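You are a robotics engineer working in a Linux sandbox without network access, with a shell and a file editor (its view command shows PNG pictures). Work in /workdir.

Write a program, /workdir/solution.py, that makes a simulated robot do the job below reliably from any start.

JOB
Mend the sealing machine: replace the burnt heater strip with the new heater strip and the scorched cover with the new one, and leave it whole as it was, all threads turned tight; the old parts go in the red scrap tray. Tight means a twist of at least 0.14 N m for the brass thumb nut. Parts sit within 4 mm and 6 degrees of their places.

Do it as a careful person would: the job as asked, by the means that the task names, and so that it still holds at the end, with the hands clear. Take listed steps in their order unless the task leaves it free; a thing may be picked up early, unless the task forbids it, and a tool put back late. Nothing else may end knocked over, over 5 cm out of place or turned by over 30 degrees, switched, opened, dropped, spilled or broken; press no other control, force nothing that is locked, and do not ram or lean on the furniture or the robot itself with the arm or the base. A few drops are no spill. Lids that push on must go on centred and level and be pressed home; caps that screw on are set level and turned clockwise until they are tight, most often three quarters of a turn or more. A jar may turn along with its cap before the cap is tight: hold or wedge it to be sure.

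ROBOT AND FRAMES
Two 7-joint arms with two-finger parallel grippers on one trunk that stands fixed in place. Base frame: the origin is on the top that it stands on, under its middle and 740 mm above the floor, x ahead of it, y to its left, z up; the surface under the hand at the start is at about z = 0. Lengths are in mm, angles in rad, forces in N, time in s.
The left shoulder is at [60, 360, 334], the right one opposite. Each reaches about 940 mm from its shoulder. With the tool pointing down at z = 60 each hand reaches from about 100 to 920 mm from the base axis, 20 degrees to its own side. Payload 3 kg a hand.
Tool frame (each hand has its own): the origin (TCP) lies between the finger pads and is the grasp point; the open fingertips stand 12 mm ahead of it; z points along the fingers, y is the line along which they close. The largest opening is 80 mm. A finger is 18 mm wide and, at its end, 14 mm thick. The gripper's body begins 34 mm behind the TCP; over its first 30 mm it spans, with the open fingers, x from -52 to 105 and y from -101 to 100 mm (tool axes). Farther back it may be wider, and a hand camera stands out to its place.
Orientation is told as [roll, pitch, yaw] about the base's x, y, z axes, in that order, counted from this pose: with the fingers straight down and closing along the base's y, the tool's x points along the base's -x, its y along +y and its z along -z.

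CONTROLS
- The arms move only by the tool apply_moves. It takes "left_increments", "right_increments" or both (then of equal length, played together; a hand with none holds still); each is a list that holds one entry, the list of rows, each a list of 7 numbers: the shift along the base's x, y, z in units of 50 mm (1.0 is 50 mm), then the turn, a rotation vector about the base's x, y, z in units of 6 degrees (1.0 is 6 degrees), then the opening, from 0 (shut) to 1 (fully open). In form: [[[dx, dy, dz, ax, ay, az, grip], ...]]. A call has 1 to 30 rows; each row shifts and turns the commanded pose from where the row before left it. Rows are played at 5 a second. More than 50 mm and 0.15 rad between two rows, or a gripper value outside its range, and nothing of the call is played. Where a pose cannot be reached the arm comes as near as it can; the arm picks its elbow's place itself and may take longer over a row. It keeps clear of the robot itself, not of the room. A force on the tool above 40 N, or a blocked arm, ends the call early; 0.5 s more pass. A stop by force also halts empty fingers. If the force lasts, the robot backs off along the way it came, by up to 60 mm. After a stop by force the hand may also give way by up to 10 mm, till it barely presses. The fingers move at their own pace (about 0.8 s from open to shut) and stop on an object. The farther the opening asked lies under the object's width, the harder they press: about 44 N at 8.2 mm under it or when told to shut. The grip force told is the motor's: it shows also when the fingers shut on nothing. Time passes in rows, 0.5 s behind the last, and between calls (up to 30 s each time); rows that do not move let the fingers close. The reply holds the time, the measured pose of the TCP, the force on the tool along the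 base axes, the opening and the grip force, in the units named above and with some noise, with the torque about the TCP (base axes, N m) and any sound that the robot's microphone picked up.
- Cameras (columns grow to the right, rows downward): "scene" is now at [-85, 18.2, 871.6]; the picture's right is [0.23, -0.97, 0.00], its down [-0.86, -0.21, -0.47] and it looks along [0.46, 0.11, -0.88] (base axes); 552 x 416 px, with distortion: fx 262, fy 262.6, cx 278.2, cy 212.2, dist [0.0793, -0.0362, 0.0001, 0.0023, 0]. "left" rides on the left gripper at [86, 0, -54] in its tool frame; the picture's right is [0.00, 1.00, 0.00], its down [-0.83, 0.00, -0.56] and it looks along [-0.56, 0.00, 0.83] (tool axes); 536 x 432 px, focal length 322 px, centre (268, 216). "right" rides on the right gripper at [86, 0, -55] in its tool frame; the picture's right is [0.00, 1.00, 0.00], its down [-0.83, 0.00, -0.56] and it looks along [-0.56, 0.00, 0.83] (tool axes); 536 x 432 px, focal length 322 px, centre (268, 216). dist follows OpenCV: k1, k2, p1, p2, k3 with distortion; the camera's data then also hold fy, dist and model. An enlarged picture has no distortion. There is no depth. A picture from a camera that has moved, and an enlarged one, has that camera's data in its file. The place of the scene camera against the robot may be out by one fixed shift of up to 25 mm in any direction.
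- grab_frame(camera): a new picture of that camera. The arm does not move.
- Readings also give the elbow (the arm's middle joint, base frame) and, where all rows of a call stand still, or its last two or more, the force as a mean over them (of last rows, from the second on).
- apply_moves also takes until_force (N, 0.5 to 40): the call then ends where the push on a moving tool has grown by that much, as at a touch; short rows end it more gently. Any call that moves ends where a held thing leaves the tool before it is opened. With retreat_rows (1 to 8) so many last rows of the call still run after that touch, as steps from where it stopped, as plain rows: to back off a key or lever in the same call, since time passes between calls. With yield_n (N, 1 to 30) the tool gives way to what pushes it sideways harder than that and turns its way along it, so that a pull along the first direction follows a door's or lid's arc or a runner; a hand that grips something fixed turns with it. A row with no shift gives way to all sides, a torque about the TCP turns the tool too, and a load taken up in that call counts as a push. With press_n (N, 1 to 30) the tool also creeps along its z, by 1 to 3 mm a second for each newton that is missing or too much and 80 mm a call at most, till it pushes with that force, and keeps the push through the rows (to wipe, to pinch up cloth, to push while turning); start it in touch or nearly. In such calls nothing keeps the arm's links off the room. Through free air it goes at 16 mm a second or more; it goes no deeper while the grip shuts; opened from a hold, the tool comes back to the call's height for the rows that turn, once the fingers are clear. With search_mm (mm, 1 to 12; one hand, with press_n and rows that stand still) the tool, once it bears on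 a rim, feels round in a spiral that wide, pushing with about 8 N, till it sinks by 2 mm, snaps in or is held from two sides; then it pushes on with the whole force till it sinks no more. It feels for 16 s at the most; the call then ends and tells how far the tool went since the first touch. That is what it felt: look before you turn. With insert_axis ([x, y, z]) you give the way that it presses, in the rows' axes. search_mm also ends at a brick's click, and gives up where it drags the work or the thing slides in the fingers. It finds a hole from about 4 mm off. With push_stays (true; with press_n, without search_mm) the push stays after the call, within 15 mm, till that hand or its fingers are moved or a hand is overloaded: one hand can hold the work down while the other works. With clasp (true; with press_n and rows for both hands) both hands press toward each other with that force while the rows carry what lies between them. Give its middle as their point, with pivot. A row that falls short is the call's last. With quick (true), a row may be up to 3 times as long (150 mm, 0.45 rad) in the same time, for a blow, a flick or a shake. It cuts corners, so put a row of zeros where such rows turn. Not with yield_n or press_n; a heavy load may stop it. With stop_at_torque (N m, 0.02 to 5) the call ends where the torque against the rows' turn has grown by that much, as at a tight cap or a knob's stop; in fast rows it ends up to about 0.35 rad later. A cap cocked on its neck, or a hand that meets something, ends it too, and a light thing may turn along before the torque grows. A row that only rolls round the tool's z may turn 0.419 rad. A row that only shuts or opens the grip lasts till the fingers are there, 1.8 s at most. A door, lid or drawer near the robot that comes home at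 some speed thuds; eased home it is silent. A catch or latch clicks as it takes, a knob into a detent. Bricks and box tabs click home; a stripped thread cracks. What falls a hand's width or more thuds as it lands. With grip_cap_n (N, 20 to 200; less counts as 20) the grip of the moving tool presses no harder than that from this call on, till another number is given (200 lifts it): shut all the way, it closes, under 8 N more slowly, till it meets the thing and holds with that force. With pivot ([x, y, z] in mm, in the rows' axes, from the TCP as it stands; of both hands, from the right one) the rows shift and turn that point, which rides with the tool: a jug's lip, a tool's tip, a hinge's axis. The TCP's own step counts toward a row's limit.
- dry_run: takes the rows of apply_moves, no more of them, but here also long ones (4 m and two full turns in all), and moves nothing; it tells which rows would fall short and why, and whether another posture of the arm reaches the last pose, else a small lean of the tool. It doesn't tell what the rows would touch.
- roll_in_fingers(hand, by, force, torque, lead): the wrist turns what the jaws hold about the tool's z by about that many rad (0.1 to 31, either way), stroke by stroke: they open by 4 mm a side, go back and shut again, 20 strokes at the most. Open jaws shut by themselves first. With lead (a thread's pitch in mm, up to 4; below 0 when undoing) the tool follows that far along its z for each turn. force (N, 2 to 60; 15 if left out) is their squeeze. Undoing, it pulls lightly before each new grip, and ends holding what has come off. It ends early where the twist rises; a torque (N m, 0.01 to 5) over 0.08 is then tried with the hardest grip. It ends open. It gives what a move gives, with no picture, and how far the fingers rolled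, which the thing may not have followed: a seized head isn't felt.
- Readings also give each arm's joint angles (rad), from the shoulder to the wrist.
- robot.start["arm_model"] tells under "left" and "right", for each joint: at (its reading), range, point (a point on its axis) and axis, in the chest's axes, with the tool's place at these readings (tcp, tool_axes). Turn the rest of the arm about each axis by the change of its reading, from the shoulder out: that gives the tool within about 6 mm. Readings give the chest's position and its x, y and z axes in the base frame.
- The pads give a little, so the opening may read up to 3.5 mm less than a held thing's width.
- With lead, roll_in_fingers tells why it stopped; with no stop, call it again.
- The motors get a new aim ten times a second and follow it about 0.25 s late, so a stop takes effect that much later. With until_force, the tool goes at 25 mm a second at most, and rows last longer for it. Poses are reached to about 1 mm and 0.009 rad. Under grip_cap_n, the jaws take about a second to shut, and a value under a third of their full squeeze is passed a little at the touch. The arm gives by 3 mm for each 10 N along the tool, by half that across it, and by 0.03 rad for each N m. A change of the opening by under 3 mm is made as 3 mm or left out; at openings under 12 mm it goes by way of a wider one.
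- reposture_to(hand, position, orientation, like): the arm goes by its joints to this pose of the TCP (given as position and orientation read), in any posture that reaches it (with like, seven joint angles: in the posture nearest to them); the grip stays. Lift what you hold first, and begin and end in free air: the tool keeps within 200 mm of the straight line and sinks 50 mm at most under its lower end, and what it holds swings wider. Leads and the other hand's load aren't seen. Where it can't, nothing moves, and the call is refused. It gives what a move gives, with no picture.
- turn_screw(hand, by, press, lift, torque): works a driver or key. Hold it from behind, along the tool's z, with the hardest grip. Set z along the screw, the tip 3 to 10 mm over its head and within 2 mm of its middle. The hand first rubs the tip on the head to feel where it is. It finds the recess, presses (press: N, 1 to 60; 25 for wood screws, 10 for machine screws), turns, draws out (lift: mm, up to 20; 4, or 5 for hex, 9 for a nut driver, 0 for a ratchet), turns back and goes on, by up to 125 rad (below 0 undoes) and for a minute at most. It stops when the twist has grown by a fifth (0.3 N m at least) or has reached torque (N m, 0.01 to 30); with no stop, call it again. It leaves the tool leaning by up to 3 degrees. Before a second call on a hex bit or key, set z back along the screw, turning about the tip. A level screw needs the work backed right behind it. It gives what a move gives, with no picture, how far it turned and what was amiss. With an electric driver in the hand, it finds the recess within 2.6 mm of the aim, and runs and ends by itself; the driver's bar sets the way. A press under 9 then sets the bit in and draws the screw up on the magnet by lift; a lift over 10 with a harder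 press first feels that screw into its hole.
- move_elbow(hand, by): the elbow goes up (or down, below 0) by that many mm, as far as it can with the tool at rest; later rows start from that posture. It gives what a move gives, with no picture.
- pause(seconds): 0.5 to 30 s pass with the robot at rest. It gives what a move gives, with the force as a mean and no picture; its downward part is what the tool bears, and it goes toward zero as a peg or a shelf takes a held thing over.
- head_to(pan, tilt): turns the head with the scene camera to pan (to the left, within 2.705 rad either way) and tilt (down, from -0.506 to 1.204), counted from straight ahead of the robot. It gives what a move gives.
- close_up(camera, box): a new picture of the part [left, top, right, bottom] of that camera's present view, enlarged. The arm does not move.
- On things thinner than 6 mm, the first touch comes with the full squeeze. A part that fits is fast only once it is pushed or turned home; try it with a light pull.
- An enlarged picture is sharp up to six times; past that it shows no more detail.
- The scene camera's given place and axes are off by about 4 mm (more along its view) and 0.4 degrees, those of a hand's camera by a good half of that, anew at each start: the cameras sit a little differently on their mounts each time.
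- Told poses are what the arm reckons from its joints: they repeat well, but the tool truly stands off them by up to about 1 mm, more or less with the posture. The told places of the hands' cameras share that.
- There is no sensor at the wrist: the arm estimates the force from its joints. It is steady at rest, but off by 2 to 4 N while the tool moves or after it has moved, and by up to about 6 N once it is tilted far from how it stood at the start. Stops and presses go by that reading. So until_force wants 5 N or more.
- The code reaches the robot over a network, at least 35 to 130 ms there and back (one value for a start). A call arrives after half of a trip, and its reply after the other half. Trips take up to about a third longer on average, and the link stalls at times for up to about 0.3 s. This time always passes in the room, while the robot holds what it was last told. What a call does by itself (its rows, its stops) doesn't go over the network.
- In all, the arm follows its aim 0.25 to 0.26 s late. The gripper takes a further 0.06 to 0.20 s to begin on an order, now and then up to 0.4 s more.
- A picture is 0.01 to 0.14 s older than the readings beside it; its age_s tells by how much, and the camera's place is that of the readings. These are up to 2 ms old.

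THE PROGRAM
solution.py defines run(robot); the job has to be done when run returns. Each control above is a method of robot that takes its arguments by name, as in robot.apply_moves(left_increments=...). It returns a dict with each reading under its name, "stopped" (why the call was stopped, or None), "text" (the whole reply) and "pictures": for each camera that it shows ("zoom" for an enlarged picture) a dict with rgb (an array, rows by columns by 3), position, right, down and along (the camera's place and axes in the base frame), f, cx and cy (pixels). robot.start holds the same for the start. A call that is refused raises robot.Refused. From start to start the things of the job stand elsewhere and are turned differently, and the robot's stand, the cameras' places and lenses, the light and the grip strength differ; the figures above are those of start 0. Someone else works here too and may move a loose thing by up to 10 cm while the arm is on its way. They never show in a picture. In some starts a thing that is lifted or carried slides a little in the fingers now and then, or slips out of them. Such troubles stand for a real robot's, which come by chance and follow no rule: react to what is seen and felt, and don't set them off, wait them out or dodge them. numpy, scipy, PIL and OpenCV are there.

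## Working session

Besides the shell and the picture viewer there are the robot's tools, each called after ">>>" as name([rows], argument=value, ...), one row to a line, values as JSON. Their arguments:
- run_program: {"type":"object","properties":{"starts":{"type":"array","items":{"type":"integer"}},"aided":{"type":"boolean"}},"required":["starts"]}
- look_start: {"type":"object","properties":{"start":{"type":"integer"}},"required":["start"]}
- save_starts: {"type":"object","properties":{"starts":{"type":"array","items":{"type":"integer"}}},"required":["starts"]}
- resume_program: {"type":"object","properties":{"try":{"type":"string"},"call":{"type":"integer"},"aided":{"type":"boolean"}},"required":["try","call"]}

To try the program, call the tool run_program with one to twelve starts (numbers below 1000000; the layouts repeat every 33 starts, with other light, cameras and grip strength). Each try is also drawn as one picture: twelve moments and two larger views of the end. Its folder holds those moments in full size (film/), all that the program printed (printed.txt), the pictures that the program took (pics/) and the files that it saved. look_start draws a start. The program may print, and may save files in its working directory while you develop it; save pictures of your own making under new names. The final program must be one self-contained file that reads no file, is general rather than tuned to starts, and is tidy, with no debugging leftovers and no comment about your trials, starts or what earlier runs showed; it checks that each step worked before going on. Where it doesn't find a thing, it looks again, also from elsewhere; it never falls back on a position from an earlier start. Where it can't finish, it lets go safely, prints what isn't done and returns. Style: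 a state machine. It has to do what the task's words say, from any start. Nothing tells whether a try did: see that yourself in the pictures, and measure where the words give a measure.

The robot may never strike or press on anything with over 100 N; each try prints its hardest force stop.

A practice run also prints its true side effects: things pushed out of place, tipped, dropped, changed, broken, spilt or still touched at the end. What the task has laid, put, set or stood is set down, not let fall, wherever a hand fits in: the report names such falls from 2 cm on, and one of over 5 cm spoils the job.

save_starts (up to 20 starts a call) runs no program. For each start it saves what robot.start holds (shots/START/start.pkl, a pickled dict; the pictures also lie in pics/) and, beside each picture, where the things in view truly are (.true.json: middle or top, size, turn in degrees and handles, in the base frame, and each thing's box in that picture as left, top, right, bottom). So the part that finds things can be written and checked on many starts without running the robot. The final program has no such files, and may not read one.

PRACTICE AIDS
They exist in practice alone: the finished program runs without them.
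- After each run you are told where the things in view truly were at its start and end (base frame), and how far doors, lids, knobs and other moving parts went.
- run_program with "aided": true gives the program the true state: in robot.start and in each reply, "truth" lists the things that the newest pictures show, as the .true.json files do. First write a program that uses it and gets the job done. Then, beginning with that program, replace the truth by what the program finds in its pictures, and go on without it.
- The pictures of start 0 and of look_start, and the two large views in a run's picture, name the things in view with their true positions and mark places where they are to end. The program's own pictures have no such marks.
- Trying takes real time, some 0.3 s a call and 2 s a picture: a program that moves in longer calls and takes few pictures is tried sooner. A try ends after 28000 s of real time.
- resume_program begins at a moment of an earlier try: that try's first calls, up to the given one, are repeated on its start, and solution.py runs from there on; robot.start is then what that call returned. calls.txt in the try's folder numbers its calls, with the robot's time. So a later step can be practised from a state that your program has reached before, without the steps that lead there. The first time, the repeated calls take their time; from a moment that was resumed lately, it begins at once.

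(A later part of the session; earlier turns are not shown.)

```bash
cd /workdir; cat tools/lgs.sh; cat tools/an.py | head -60
```

```text
#!/bin/bash
# lgs.sh run from-pattern nlines : compact log
sed -n "/$2/,\$p" /workdir/runs/$1/log.txt | grep -v "^    fit\|< spot\|^  dry" | sed 's/ Tz [-0-9.]*//; s/\[0\.[0-9]s\]//; s/the force on the tool//; s/changed by as much as was asked.*//' | cut -c1-${4:-190} | awk '/route.*-> None/{n++; next} {if(n)print "   (" n " None)"; n=0; print}' | head -$3
#!/usr/bin/env python3
"""an.py 'NNN*' : what was unusual in the logs"""
import glob,re,sys
for d in sorted(glob.glob('/workdir/runs/'+sys.argv[1]),key=lambda s:int(s.split('start')[1])):
    out=[];state='';fits=[];shown=None;low=[]
    def say(s):
        global shown
        out.append((state+': ' if shown!=state else '')+s); shown=state
    for l in open(d+'/log.txt'):
        l=l.strip()
        if l.startswith('== STATE'): state=l.split()[2]+'@'+l.split()[4]; fits=[]
        elif l.startswith('fit '):
            m=re.match(r'fit (.*) pic (\[.*?\]) d \((.*?)\) s([\d.]+) n(\d+)',l); te=re.search(r'truth err \[(.*?)\] (\S+)',l)
            fits.append((m[1],m[2],m[3],float(m[4]),[float(x) for x in te[1].split()] if te else None))
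        elif l.startswith(('SOUGHT','DROP')): say(l)
        elif l.startswith('< spot'):
            r=l.split('->')[1].split()[0]; name=' '.join(l.split('->')[0].split()[2:]); F=[f for f in fits if f[0]==name]; fits=[]
            best=max(F,key=lambda f:f[3]) if F else None
            if r=='None' or (float(r)>4 and not state.startswith(('find_'))): say('spot %s %s pic%s s%.2f TE%s'%(name,r,best and best[1],best[3] if best else 0,best and best[4]))
            elif best and (best[3]<0.7 or (best[4] and max(map(abs,best[4][:2]))>2.2)): say('weak %s pic%s s%.2f TE%s'%(name,best[1],best[3],best[4]))
        elif l.startswith('HOLD'): say(l)
        elif l.startswith('< lower_onto'):
            if abs(float(l.split('->')[1].split()[0]))>1.6: say('lower '+l.split('->')[1].split()[0])
        elif re.match(r'< (close_in|close_on|bears_twist).*-> False',l): say(l.split('->')[0][2:].strip()+' NO')
        elif l.startswith('< over_stud'):
            a,b=map(float,re.search(r'\[(.*?)\]',l)[1].split())
            if b-a<150: say('sweep %d'%(b-a))
        elif l.startswith('PRINT') or l.startswith('REFUSED'): say('!! '+l[6:120])
        elif l.startswith('#'):
            if 'stopped in' in l and 'as much as was asked' not in l or ('reach' in l and 'move_' not in l): say(l.split()[0]+' '+re.sub(r'.*q \[.*?\]','',l).strip()[:90])
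            h=re.search(r"'heard': '(.*?)'",l)
            if h and h[1] not in('snap','pop'): say(l.split()[0]+' heard '+h[1])
        elif l.startswith('END'): out.append(l[:24])
    r=[];[r.append(o) for o in out if not r or r[-1]!=o]
    print(d.split('/')[-1],' | '.join(r)[:int(sys.argv[2]) if len(sys.argv)>2 else 1500])
```

```bash
cd /workdir; cat src/h_job.py
```

```text
# ------------------------------------------------------------------------------------------------------------ the job

RUNNING_GRIP, STROKE_OPENING = 15.2, 29.0
TIGHT_TWIST = 0.14
OVERLOOK = {"left": tool_at(330, 460, 320, 0, 30), "right": tool_at(230, 40, 355, 0, 20)}
# Shifts along and across the finger pads, tried in turn where a part does not go onto its seat.
AIMS_OFF = ((0, 0), (0, 0), (1.4, 0), (-1.4, 0), (0, 1.2), (0, -1.2), (2.8, 0), (-2.8, 0))


class Mechanic(Handler):
    """What is done to the sealer's parts."""

    def overlook(self, hand):
        """Take a hand to where it sees its side of the table; its camera is measured the first time."""
        self.use(hand)
        for shift in (0, -50, 50):
            self.go(flat(shift, shift / 2) @ OVERLOOK[hand.side], opening=FULL_OPENING)
            if hand.mount is not None or hand.calibrate():
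                return
        raise Setback(f"the {hand.side} camera does not make out the fingers")

    def tray_places(self, part):
        """Places in the scrap tray with room for a part and the fingers: the cover on the left, the strip on the right.

        Those a little above the floor come last; they are for where the hand would meet the sealer.
        """
        rows = (25, 33, 15, -33) if part is OLD_COVER else (-32, -38, -24, -16, 20, 30, 38)
        play, beside = 143 - part.length / 2, part.hold.opening / 2 + 14
        outline = skin([block(both(part.length / 2), both(beside), (0, 5))])
        places = [self.at[TRAY] @ flat(x * play, y, TRAY_FLOOR + rise)
                  for rise, y, x in itertools.product((0, 9), rows, (0, 0.5, -0.5, 1, -1))]
        return list(itertools.compress(places, gaps(outline, places, self.room.things(TRAY, part)) > 1))

    def look_into_tray(self):
        """See where the scrap tray stands, and what should lie in it."""
        self.use(self.right)
        if not self.look_at(self.at[TRAY] @ flat(-25), 310):
            raise Setback("the right hand does not get over the scrap tray")
        view = self.look()
        for part in [TRAY, *filter(self.room.in_tray, SCRAP)]:
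            self.spot(part, view)

    def scrapped(self, part):
        """Whether a part lies in the scrap tray, and leaves room there for the strip if that is still to come."""
        return self.room.in_tray(part) and (self.room.in_tray(OLD_STRIP) or bool(self.tray_places(OLD_STRIP)))

    def scrap(self, part):
        if self.hand.load:
            self.look_into_tray()
        if not self.scrapped(part):
            self.take(part)
            if self.put(self.tray_places(part)) is None:
                self.lay_down()
            else:
                self.at[part] = level(self.at[part], TRAY_FLOOR)
        self.look_into_tray()
        if not self.scrapped(part):
            raise Setback(f"the {part.name} is not in the tray")

    def fit_on(self, part, above, slack):
        """Carry a part to its seat on the sealer, and lower it till it bears there. Tells whether it does."""
        hand, beside = self.hand, flat(*self.at[SEALER][:2, 1] * 25, above + 22)
        for aim_off in AIMS_OFF:
            goal = self.seat_for(hand, part) @ inv(hand.held)
            if not self.can_go(beside @ goal, then=[goal]):
                break
            hand.raise_elbow()
            if self.spot(SEALER) > 8:
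                continue
            place = self.seat_for(hand, part) @ flat(*aim_off)
            hand.move(beside @ place @ inv(hand.held))
            if self.lower_onto(place, above) < slack:
                self.let_go(place)
                return True
            hand.move(raised(hand.aim, above + 10), pace=4)
        return False

    def put_on(self, part, above, slack):
        """Bring a part onto its seat. One that does not go there as it is held is laid down, to be taken anew."""
        if not self.room.seated(part):
            self.take(part)
            if part.lie == UPSIDE_DOWN:
                self.turn_over()
            if part.lie or not self.fit_on(part, above, slack):
                self.lay_down()
            else:
                self.spot(part)
        if not self.room.seated(part):
            raise Setback(f"the {part.name} does not lie on its seat")

    def over_stud(self, nut):
        """Bring the right hand over a nut's stud. Returns the yaws between which it can roll there."""
        self.use(self.right)
        hand, seat = self.right, self.room.seat(nut)
        toward_left_arm = self.left.bearing(seat) + 180
        middle = toward_left_arm if nut is LEFT_NUT else heading(seat) - 20
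        low, high = (tool_at(*seat[:2, 3], seat[2, 3] + above, middle) for above in (nut.hold.height, 46))
        self.go(high, then=[low], opening=nut.hold.opening)
        hand.raise_elbow()
        free = [min(hand.reaches([pose @ flat(yaw=-side * yaw) for yaw in range(0, 101, 5)]) for pose in (low, high))
                for side in SIDES]
        ends = [middle + side * (5 * count - 15) for side, count in zip(SIDES, free)]
        if ends[1] - ends[0] < 30:
            raise Setback(f"there is no room to turn the {nut.name}")
        return ends

    def sight_stud(self, nut, ends):
        """Look at a nut's end of the sealer from two sides, to know just where the stud is and the nut, if it is on."""
        hand, views, close_ups = self.right, [], []
        middle, half = np.mean(ends), min(np.ptp(ends) / 2, 40)
        for yaw in (middle - half, middle + half):
            hand.move(tool_at(*hand.aim[:3, 3], yaw))
            views.append(self.look())
            if not hand.load:
                u, v = views[-1].pixels(moved(self.room.seat(nut), (0, 0, 9)))
                close_ups.append(self.look([int(u - 80), int(v - 64), int(u + 80), int(v + 65)]))
        sealer = self.match(views, SEALER, self.at[SEALER])
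        if sealer.support < 0.5:
            raise Lost(SEALER, self.at[SEALER], "is not seen where it was left")
        self.room.note(SEALER, sealer.pose)
        if close_ups:
            seen = max((fit(close_ups, nut.solids, raised(self.room.seat(nut), rise), (1, 1, 0, 0, 0, 0),
                            loose=(0, 0, 0.7, 0, 0, 0)) for rise in np.linspace(0, THREAD_LENGTH, 5)),
                       key=lambda seen: seen.support)
            if seen.support < 0.4:
                raise Lost(nut, self.at[nut], "is not seen on its stud")
            self.at[nut] = seen.pose

    def get_round(self, nut):
        """Bring the open fingers round a nut on its stud. Returns the degrees that they can roll there."""
        hand = self.right
        ends = self.over_stud(nut)
        self.sight_stud(nut, ends)
        grasp = tool_at(*moved(self.at[nut], (0, 0, nut.hold.height)), np.mean(ends))
        hand.settle(raised(grasp, 22), [(0, 0, 0)], 0.3)
        hand.creep(raised(hand.aim, -22), 0)
        if hand.pose[2, 3] - grasp[2, 3] > 2.5:
            raise Setback(f"the fingers do not get round the {nut.name}")
        return np.ptp(ends)

    def gap_under(self, nut):
        return self.at[nut][2, 3] - self.room.seat(nut)[2, 3]

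    def spin(self, nut, turns, sweep_, grip=RUNNING_GRIP):
        """Turn a nut on (or off, below 0) in strokes of sweep_ degrees about the hand's present yaw."""
        hand = self.right
        strokes = int(np.ceil(360 * abs(turns) / sweep_))
        stroke = 360 * turns / strokes
        hand.play(hand.rolled(-stroke / 2, STROKE_OPENING))
        for _ in range(strokes):
            start, forth, gap = hand.aim, hand.rolled(stroke, grip), self.gap_under(nut)
            rise = np.clip(gap - THREAD_PITCH * stroke / 360, 0, THREAD_LENGTH) - gap
            back = [pose for pose, _ in reversed(forth)] + [start, raised(start, rise)]
            if hand.play([(start, grip), *forth, forth[-1], *((pose, STROKE_OPENING) for pose in back)]):
                hand.grip(STROKE_OPENING)
                raise Setback(f"the hand was stopped while turning the {nut.name}")
            self.at[nut] = raised(self.at[nut], rise)
        hand.play(hand.rolled(stroke / 2, STROKE_OPENING))

    def unscrew(self, nut):
        hand, sweep_ = self.right, self.get_round(nut)
        for turns in (max((THREAD_LENGTH - self.gap_under(nut)) / THREAD_PITCH + 0.25, 0.5), 1.0, 1.0, 2.0):
            self.spin(nut, -0.5, sweep_, grip=0)
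            self.spin(nut, -turns, sweep_)
            start = hand.aim
            if not self.close_on(nut):
                raise Setback(f"the {nut.name} is not between the fingers")
            if not hand.feel(14, 1.0, 8):
                hand.move(raised(hand.aim, 14))
                return
            hand.grip_nothing(STROKE_OPENING)
            self.at[nut] = start @ hand.held
            hand.move(start)
        raise Setback(f"the {nut.name} does not come off")

    def nut_off(self, nut):
        if self.room.seated(nut):
            self.unscrew(nut)
        if not self.room.parked(nut):
            self.take(nut)
            self.lay_down()

    def start_nut(self, nut):
        """Set the nut in the hand on its stud and run it down. Tells whether it went on.

        A nut that is upside down sinks deeper before it bears, and takes no thread.
        """
        hand = self.right
        for aim_off in AIMS_OFF:
            if nut.lie or tilt(pitched(180) @ hand.held) > 8:
                break
            ends = self.over_stud(nut)
            self.sight_stud(nut, ends)
            place = flat(*moved(self.room.seat(nut), (0, 0, THREAD_LENGTH)), np.mean(ends)) @ flat(*aim_off)
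            above = self.lower_onto(place, 13, 0.25)
            if above < -2.2:
                nut.assume(UPSIDE_DOWN)
            elif above < 2.5:
                hand.grip_nothing(STROKE_OPENING)
                self.at[nut] = place
                hand.move(tool_at(*hand.aim[:2, 3], place[2, 3] + nut.hold.height + 0.5, np.mean(ends)))
                self.spin(nut, THREAD_LENGTH / THREAD_PITCH + 0.25, np.ptp(ends))
                hand.move(raised(hand.aim, 30), pace=10)
                return True
            hand.move(raised(hand.aim, 18), pace=4)
        return False

    def nut_on(self, nut):
        """Bring a nut onto its stud. One that does not go there as it is held is laid down, to be taken anew."""
        if not self.room.seated(nut):
            self.take(nut)
            if not self.start_nut(nut):
                self.lay_down()
                raise Setback(f"the {nut.name} does not go onto its stud")

    def bears_twist(self, sweep_):
        """Turn the nut on in the hardest grip. It is tight once its corners force the fingers apart under twist.

        The stroke ends there, since past a corner the squeeze would turn it back.
        """
        hand, middle = self.right, self.right.aim
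        hand.play(hand.rolled(-sweep_ / 2, STROKE_OPENING))
        slack, widths, twist, tight = hand.twist(), [], 0.0, False
        hand.grip(0)
        while not tight and len(widths) < sweep_ // 4:
            hand.play(hand.rolled(4, 0) * 2)
            widths.append(hand.read("width"))
            twist = max(twist, hand.read("torque")[2] - slack)
            tight = twist > TIGHT_TWIST and widths[-1] > min(widths) + 0.5
        hand.grip(STROKE_OPENING)
        hand.move(middle)
        return tight

    def tighten(self, nut):
        """Turn a nut on till it is seen down on the strip and felt tight. Tells whether it got so.

        One that does not is taken off again, and from then on held to be upside down.
        """
        if not self.room.seated(nut):
            return False
        for _ in range(4):
            sweep_, gap = self.get_round(nut), self.gap_under(nut)
            tight = gap < 1.5 and self.bears_twist(min(sweep_, 80))
            if not tight:
                self.spin(nut, max(gap / THREAD_PITCH, 0) + 0.5, sweep_)
            self.right.move(raised(self.right.aim, 30), pace=10)
            if tight:
                return True
        self.unscrew(nut)
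        nut.assume(UPSIDE_DOWN)
        return False

    def press_frame(self):
        """Press on the frame's rails, harder and harder. Tells whether it was heard to click home."""
        self.use(self.right)
        hand, rails = self.right, self.room.seat(FRAME) @ tool_at(0, 0, 20)
        self.go(raised(rails, 25), then=[raised(rails, 2)], opening=29)
        hand.settle(raised(rails, 10), [(0, 0, 0)], 0.6, 3)
        hand.feel(-14)
        hand.heard = ""
        for force in (12, 19, 24, 29):
            if "snap" not in hand.heard:
                hand.follow([hand.aim] * 8, press_n=force)
        hand.release(70)
        return "snap" in hand.heard


class Job(Mechanic):
    """The state machine. Each state is a method that returns the next state's name.

    After a setback the arms regroup, and the state begins anew and skips what is already done. Where a thing has been
    lost, the state retrieve comes first. step is the last of the regular states that was begun.
    """

    def __init__(self, robot):
        super().__init__(robot)
        self.state = self.step = STEPS[0]
        self.loss = None

    def find_sealer(self):
        for hand in (self.right, self.left):
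            hand.move(raised(hand.aim, max(350 - hand.aim[2, 3], 0)), opening=FULL_OPENING)
        self.overlook(self.right)
        self.find(WHOLE_SEALER, flat(250, 100, 0, 90))
        self.at[SEALER] = self.at.pop(WHOLE_SEALER)
        for part in AS_FOUND:
            self.at[part] = self.room.seat(part)
        return "find_leaflet"

    def find_leaflet(self):
        sealer, views = self.at[SEALER], [self.look()]
        self.go(tool_at(*sealer[:2, 3] + (0, 20), 380))
        views.append(self.look())
        seen = max((fit(views, LEAFLET, sealer @ flat(x, y), (22, 14, 0, 0, 0, 9), self.room.things())
                    for x in (-20, 20, 60) for y in range(-370, -210, 25)), key=lambda seen: seen.merit)
        sure = seen.support > 0.7 and seen.spread[:2].max() < 3
        self.room.leaflet = ([LEAFLET_ROOM], seen.pose) if sure else ([BEHIND_SEALER], sealer)
        return "find_tray"

    def find_tray(self):
        beside = flat(*self.at[SEALER][:2, 3] + (30, -290))
        self.look_at(beside, 400)
        self.find(TRAY, beside)
        return "frame_off"

    def frame_off(self):
        if not self.room.parked(FRAME):
            self.take(FRAME, pull=32)
            self.lay_down()
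        return "old_cover_out"

    def old_cover_out(self):
        self.scrap(OLD_COVER)
        return "right_nut_off"

    def right_nut_off(self):
        self.nut_off(RIGHT_NUT)
        return "left_nut_off"

    def left_nut_off(self):
        self.nut_off(LEFT_NUT)
        return "old_strip_out"

    def old_strip_out(self):
        self.scrap(OLD_STRIP)
        return "find_spares"

    def find_spares(self):
        self.overlook(self.left)
        self.find(NEW_STRIP, flat(300, 420, RESTS))
        self.find(NEW_COVER, flat(300, 480, TRAY_FLOOR))
        self.at[SPARES_TRAY] = self.at[NEW_STRIP] @ inv(SPARE_RESTS[NEW_STRIP])
        return "new_strip_on"

    def new_strip_on(self):
        self.put_on(NEW_STRIP, 23, 2.5)
        return "left_nut_on"

    def left_nut_on(self):
        self.nut_on(LEFT_NUT)
        return "left_nut_tight"

    def left_nut_tight(self):
        return "right_nut_on" if self.tighten(LEFT_NUT) else "left_nut_on"

    def right_nut_on(self):
        self.nut_on(RIGHT_NUT)
        return "right_nut_tight"

    def right_nut_tight(self):
        return "new_cover_on" if self.tighten(RIGHT_NUT) else "right_nut_on"

    def new_cover_on(self):
        self.put_on(NEW_COVER, 19, 2.5)
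        return "frame_on"

    def frame_on(self):
        self.put_on(FRAME, 20, 3.5)
        return "frame_home"

    def frame_home(self):
        if self.room.seated(FRAME) and (self.press_frame() or not self.lift(FRAME, pull=7)):
            return "inspect"
        return "frame_on"

    def inspect(self):
        self.look_into_tray()
        for part in SCRAP:
            if not self.room.in_tray(part):
                self.scrap(part)
        self.look_at(self.at[SEALER] @ flat(0, 30, DECK), 260)
        view = self.look()
        for part in (SEALER, FRAME):
            self.spot(part, view)
        return "hands_clear" if self.room.seated(FRAME) else "frame_on"

    def hands_clear(self):
        self.go(ASIDE["right"], opening=FULL_OPENING)
        return "done"

    def retrieve(self):
        hand = self.hand
        hand.move(raised(hand.aim, max(min(50, 200 - hand.aim[2, 3]), 0)), pace=10)
        self.seek(self.loss.part, self.loss.near)
        return "regroup"

    def regroup(self):
        self.go_aside(self.idle, to_rest=True)
        self.go_aside(self.hand)
        return self.step

    def give_up(self):
        """Set down what is held, lift the hand away, and tell what is left to do."""
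        hand = self.hand
        try:
            if hand.load:
                hand.creep(raised(hand.aim, -hand.aim[2, 3]), 10)
                self.let_go()
            hand.move(raised(hand.aim, max(200 - hand.aim[2, 3], 0)), pace=15, until_force=15)
        except (Setback, hand.robot.Refused) as trouble:
            print(f"While letting go: {trouble}.")
        print("Not done:", ", ".join(step.replace("_", " ") for step in STEPS[STEPS.index(self.step):]))

    def work(self):
        visits = Counter()
        while self.state != "done":
            self.step = self.state if self.state in STEPS else self.step
            visits[self.step, self.state] += 1
            if visits[self.step, self.state] > MOST_VISITS:
                return self.give_up()
            try:
                self.state = getattr(self, self.state)()
            except Lost as loss:
                print(f"{self.state}: {loss}.")
                self.state, self.loss = "retrieve", loss
            except (Setback, self.hand.robot.Refused) as trouble:
                print(f"{self.state}: {trouble}.")
                self.state = "regroup" if self.state in STEPS else self.state
        print("The sealer is mended.")


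STEPS = ("find_sealer", "find_leaflet", "find_tray", "frame_off", "old_cover_out", "right_nut_off", "left_nut_off",
         "old_strip_out", "find_spares", "new_strip_on", "left_nut_on", "left_nut_tight", "right_nut_on",
         "right_nut_tight", "new_cover_on", "frame_on", "frame_home", "inspect", "hands_clear")
MOST_VISITS = 10


def run(robot):
    Job(robot).work()
```

```bash
cd /workdir; cat src/g_handling.py
```

```text
# ------------------------------------------------------------------------------------------------ taking and putting

HIGH_HOVER, LOW_HOVER = 85.0, 32.0
# Where one hand passes a part to the other.
MEETING = flat(340, 0, 400)
# The moves (x, y, z and yaw) by which a part may be dragged, the shortest first.
DRAGS = sorted(itertools.product(range(-150, 151, 25), range(-200, 201, 25), (0,), range(-80, 81, 20)),
               key=lambda drag: np.linalg.norm(np.multiply(drag, (1, 1, 1, 1.5))))[1:]
# A part's pose and lie, and the tool's pose in the part's frame.
Grasp = namedtuple("Grasp", "pose lie tool")


def tool_in(hold):
    """The tool's pose in a part's frame."""
    return tool_at(-hold.along, 0, hold.height, 0, hold.lean)


def approach(grasp):
    return raised(grasp, HIGH_HOVER), backed(grasp, LOW_HOVER), grasp


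def righting_tips(part):
    """How a part is tipped when it is set down, so that it falls a quarter turn nearer to upright; the surest first."""
    if part in NUTS:
        return [pitched(tip) for tip in ((), (-65, -55), (-75, -68), (65, 55))[part.lie] + (0,)]
    return [rolled(tip) for tip in ((), (-30, -24), (), (30, 24))[part.lie] + (0,)]


class Handler(Looker):
    """What both hands can do with any part. attempts counts the tries at a grasp since the last one that held."""

    attempts = 0

    def seat_for(self, hand, part):
        """A part's seat, turned so that the hand that brings it has its camera toward its own arm."""
        return self.room.seat(part) @ flat(yaw=180 if hand is self.left else 0)

    def hands_for(self, part):
        return (self.left, self.right) if part in SPARES else (self.right,)

    def turns(self, hand, part):
        """The poses and lies that are the same to a part, each with a cost: the camera is best toward the own arm."""
        pose = self.at[part]
        if part.round:
            square = heading(self.at[SEALER]) - 90 - heading(pose)
            ways = {yaw: pose @ flat(yaw=square + yaw) for yaw in range(-150, 181, 30)}
            return [(way, part.lie, abs(yaw) / 45 + abs(roll_of(way)) // 8) for yaw, way in ways.items()]
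        return [(way, lie, abs(wrap(heading(way) - hand.bearing(way))) / 20)
                for way, lie in ((pose, part.lie), (pose @ flat(yaw=180), -part.lie))]

    def pinches(self, hand, part):
        """All ways to hold a part, each with a cost. Where the part leans aside, the tool need not lean with it.

        A fallen nut can be righted only from about its best lean.
        """
        leeway = 3 if part in NUTS and part.lie else 7
        for pose, lie, cost in self.turns(hand, part):
            along, height, best_lean, _, _, side = part.shapes[lie].hold
            leans = [lean for lean in range(best_lean - 48, max(best_lean, 38) + 1, 8) if lean > min(best_lean, -4) - 8]
            shifts = (0,) if part in NUTS else (0, 8, -8, -20, 25, -50, 50)
            for lean, shift, share in itertools.product(leans, shifts, (0, 0.5, 1) if abs(roll_of(pose)) > 6 else (0,)):
                upright = flat(z=side / 2) @ rolled(-share * roll_of(pose)) @ flat(z=-side / 2)
                tool = upright @ tool_at(-along - shift, 0, height, 0, lean)
                yield cost + abs(lean - best_lean) / leeway + abs(shift) / 25 + share, Grasp(pose, lie, tool)

    def grasps(self, hand, part, bound_for):
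        """Ways to hold a part that leave room for the hand, here and where the part is bound for; the best first."""
        opened, shut = (skin(fingers(opening), 5) for opening in (part.hold.opening, part.hold.width + 2))
        for _, (pose, lie, tool) in sorted(self.pinches(hand, part), key=lambda pinch: pinch[0]):
            depth = part.hold.side - max(moved(tool, shut[s * shut[:, 1] > 0])[:, 2].min() for s in SIDES)
            tools = np.array([raised(tool, rise) for rise in np.arange(0, max(depth - 2, 0.1), 0.5)])
            room = np.minimum(gaps(np.r_[opened, shut], pose @ tools, self.room.things(part)),
                              gaps(opened, tools, [(part.shapes[lie].solids, np.eye(4))]))
            for free in tools[room > 1][:1] if depth > 2 else ():
                if self.room.admits(hand, [place @ free for place in (pose, *bound_for)]):
                    yield Grasp(pose, lie, free)

    def hover(self, part, skip):
        """Bring a hand over a part, passing by so many ways to hold it. Returns the tool's pose in the part's frame.

        A grasp in which the part can go straight to its seat comes first. With no grasp at all, it returns None.
        """
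        seatable = part in (FRAME, *SPARES) and not part.lie
        for to_seat, hand in itertools.product((True, False) if seatable else (False,), self.hands_for(part)):
            grasps = list(itertools.islice(self.grasps(hand, part, [self.seat_for(hand, part)] * to_seat), 24))
            for pose, lie, tool in grasps[skip:] + grasps[:skip]:
                self.use(hand)
                high, *lower = approach(pose @ tool)
                if self.can_go(high, then=lower, opening=part.hold.opening):
                    part.assume(lie)
                    self.at[part] = pose
                    hand.raise_elbow()
                    return tool
        return None

    def presses(self, hand, part, opening):
        """Tool poses with both fingertips on a part's back, one behind the other; the roomiest first."""
        pose, tips = self.at[part], skin(fingers(opening), 5)
        back = skin(part.solids, 3)
        back = back[np.abs(back[:, 0]) < 70]
        _, y, z = back[back[:, 2] > back[:, 2].max() - 1].T
        spots = [(0, 0)] if part in NUTS else [(along, across) for along in (0, 25, -25, 50, -50, 90, -90)
                                               for across in (y.max() - 4, y.min() + 4, y.max() + 3, y.min() - 3)
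                                               if abs(along) < part.length / 2 - 30]
        turns = range(0, 360, 20) if part in NUTS else (90, -90)
        presses = [backed(tool_at(*moved(pose, (*spot, z.max())), heading(pose) + turn, lean), FINGERTIP)
                   for lean, spot, turn in itertools.product((0, 10, -10, 20, -20), spots, turns)]
        room = gaps(tips, presses, self.room.things(part))
        return [presses[i] for i in np.argsort(room < 4, kind="stable")
                if room[i] > 1.5 and self.room.admits(hand, [presses[i]])][:8]

    def drags(self, hand, part):
        """Ways for a part past all things to where the hand can take it, each as the moves from where it lies."""
        pose, (along, height, lean, opening, _, _) = self.at[part], part.hold
        about, things = flat(*pose[:2, 3]), self.room.things(part) + self.room.bounds()
        outline, tips = skin([part.bulk]) + (0, 0, 4), skin(fingers(opening + 12))
        least = min(gaps(outline, [pose], things)[0], 3) - 0.5
        for drag in DRAGS:
            moves = np.array([about @ flat(*np.multiply(drag, share)) @ inv(about) for share in np.linspace(0, 1, 9)])
            if gaps(outline, moves @ pose, things).min() > least:
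                goal = moves[-1] @ level(pose, moved(pose, part.bulk.corners)[:, 2].min())
                tools = [goal @ flat(yaw=turn) @ tool_at(-along, 0, max(height, 17), 0, tip)
                         for turn in (0, 180) for tip in {0, lean}]
                if any(gaps(tips, [tool], things)[0] > 1
                       and self.room.admits(hand, [tool @ flat(y=side) for side in both(12)])
                       and self.room.route(hand, raised(tool, HIGH_HOVER), [tool]) for tool in tools):
                    yield moves

    def dislodge(self, part):
        """Drag a loose part out to where there is room for the hand, pressing lightly on its back."""
        opening = 0 if part in NUTS else 45
        for hand in () if self.room.seated(part) else self.hands_for(part)[::-1]:
            self.use(hand)
            presses = self.presses(hand, part, opening)
            for moves, press in itertools.product(itertools.islice(self.drags(hand, part), 5 * bool(presses)), presses):
                if self.can_go(raised(press, 45), then=moves @ press, opening=opening):
                    if self.spot(part) > 4:
                        return
                    hand.creep(raised(press, -6), 14, 6)
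                    if abs(hand.pose[2, 3] - press[2, 3]) > 2.5:
                        raise Lost(part, self.at[part], "is not felt where it was seen")
                    hand.follow(hand.trace([hand.aim] * 2 + [*moves @ hand.aim], 4, 2), press_n=7)
                    hand.release(45)
                    self.attempts = 0
                    raise Lost(part, moves[-1] @ self.at.pop(part), "has been dragged out")
        raise Setback(f"no hand can get at the {part.name}")

    def close_in(self, part, grasp):
        """From the hover, bring the open fingers round a part, watching that it stays. Tells whether they are."""
        hand, watched = self.hand, SEALER if part in STRIPS and self.room.seated(part) else part
        if self.spot(watched) > 12:
            return False
        hand.move(backed(self.at[part] @ grasp, LOW_HOVER))
        if self.spot(watched) > 8:
            return False
        goal = self.at[part] @ grasp
        hand.settle(backed(goal, LOW_HOVER), [(0, 0, 0), (0, 40, 0)], 0.6, 3)
        start = hand.aim
        hand.creep(backed(start, -LOW_HOVER))
        if (inv(goal) @ hand.pose)[2, 3] > -2.5 and self.spot(watched) < 3:
            return True
        hand.move(backed(start, 20))
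        return False

    def close_on(self, part):
        """Shut the fingers on a part. Tells whether they have it; one that lay on its side may read any width."""
        hand = self.hand
        hand.grip(0)
        if hand.read("width") < EMPTY or (abs(hand.read("width") - part.hold.width) > 2.2 and part.lie % 2 == 0):
            hand.grip(part.hold.opening)
            return False
        hand.take_up(part, self.at.pop(part))
        return True

    def lift(self, part, pull):
        """Get hold of a part and pull it up with no more than that force. Tells whether it came; if not it is left."""
        for _ in range(6):
            self.attempts += 1
            grasp = self.hover(part, 2 * max(self.attempts - 2, 0))
            if grasp is None:
                self.dislodge(part)
            elif self.close_in(part, grasp):
                if self.close_on(part):
                    break
                self.hand.move(backed(self.hand.aim, HIGH_HOVER))
        else:
            raise Lost(part, self.at[part], "is not caught by the fingers")
        hand, start, self.attempts = self.hand, self.hand.aim, 0
        if hand.feel(24, min(pull / 9, 1.5), pull):
            hand.move(start, pace=2.5, until_force=8)
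            self.let_go()
            return False
        hand.move(raised(hand.aim, 10))
        self.look()
        return True

    def take(self, part, pull=12.0):
        if self.hand.load is not part and not self.lift(part, pull):
            raise Setback(f"the {part.name} does not come free")

    def let_go(self, place=None):
        """Open the fingers and draw back. The load stays at the place, or else as it was held."""
        hand, part = self.hand, self.hand.load
        self.at[part] = hand.pose @ hand.held if place is None else place
        hand.grip_nothing(part.hold.opening)
        hand.move(backed(hand.aim, 20), pace=10)
        hand.move(raised(hand.aim, HIGH_HOVER - 20))

    def lower_onto(self, place, above, tolerance=0.35, slow=30.0):
        """Lower the load from that far above a place till it touches. Returns how far it then is above the place."""
        hand = self.hand
        goal, half = place @ inv(hand.held), hand.load.length / 2
        hand.settle(raised(goal, above), moved(hand.held, [(-half, 0, 0), (half, 0, 0)]), tolerance)
        hand.creep(raised(hand.aim, goal[2, 3] - hand.pose[2, 3] - 3), slow, 6)
        if hand.pose[2, 3] - goal[2, 3] > 1.5:
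            self.look()
        return (hand.pose @ hand.held - place)[2, 3]

    def landing(self, place, tip):
        """The load's pose when, tipped so, it or the opened fingers touch the floor of a place."""
        hand, load = self.hand, corners_of(self.hand.load.solids)
        pose = place @ tip @ flat(z=-load[:, 2].mean())
        points = np.r_[load, moved(inv(hand.held), corners_of(fingers(hand.load.hold.opening)))]
        return raised(pose, place[2, 3] - moved(pose, points)[:, 2].min())

    def put(self, places, tips=(np.eye(4),), holds=()):
        """Set the load down on the first of the places that the hand can get to, if possible in the holds too.

        Returns how it was tipped, or None if there is no such place.
        """
        hand, part = self.hand, self.hand.load
        doubt = 16 if part.lie else 5
        for tip, wanted, place in itertools.product(tips, (holds, ()) if holds else [()], places):
            goal = self.landing(place, tip) @ inv(hand.held)
            retakes = [pose for hold in wanted for pose in approach(place @ tool_in(hold))[::2]]
            if self.can_go(raised(goal, 25 + doubt + part.length / 14), then=[goal, *retakes]):
                break
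        else:
            return None
        self.look()
        if self.lower_onto(self.landing(place, tip), 15 + doubt, 1.5, 4 + doubt) > doubt:
            hand.move(raised(hand.aim, 25), pace=10)
            raise Setback(f"the {part.name} does not come to lie")
        hand.move(raised(hand.aim, 1.5))
        self.let_go(place)
        return tip

    def lay_down(self):
        """Lay the load where it can wait and be taken well, and as nearly upright as can be."""
        part = self.hand.load
        tip = self.put(self.room.rests(part), righting_tips(part), {part.hold, part.shapes[0].hold})
        if tip is None:
            raise Setback(f"there is no room for the {part.name}")
        if tilt(tip) > 1 or part.lie % 2:
            raise Lost(part, self.at[part], "has been tipped over")
        self.spot(part)

    def turn_over(self):
        """Pass a load that is upside down to the other hand, which takes it from the other side."""
        giver, taker, part = self.hand, self.idle, self.hand.load
        along, height, _, opening, width, _ = part.shapes[0].hold
        self.go(MEETING @ rolled(-90 * giver.sign) @ inv(giver.held))
        self.go_aside(taker)
        self.look()
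        upright = giver.pose @ giver.held @ part.frame
        beside_giver = (inv(upright) @ giver.pose)[0, 3] - 42
        grasp = upright @ tool_at(min(-along, beside_giver), 0, height + 3 * (part is FRAME), 0, 30)
        if self.room.travel(taker, backed(grasp, 70), [grasp], opening):
            taker.creep(grasp)
            taker.grip(0)
            if abs(taker.read("width") - width) < 2.2:
                part.assume(0)
                taker.take_up(part, upright)
                self.hand = taker
            self.idle.grip_nothing(FULL_OPENING)
            self.idle.move(backed(self.idle.aim, 70), pace=10)
        self.go_aside(self.idle, to_rest=True)
        self.look()
```

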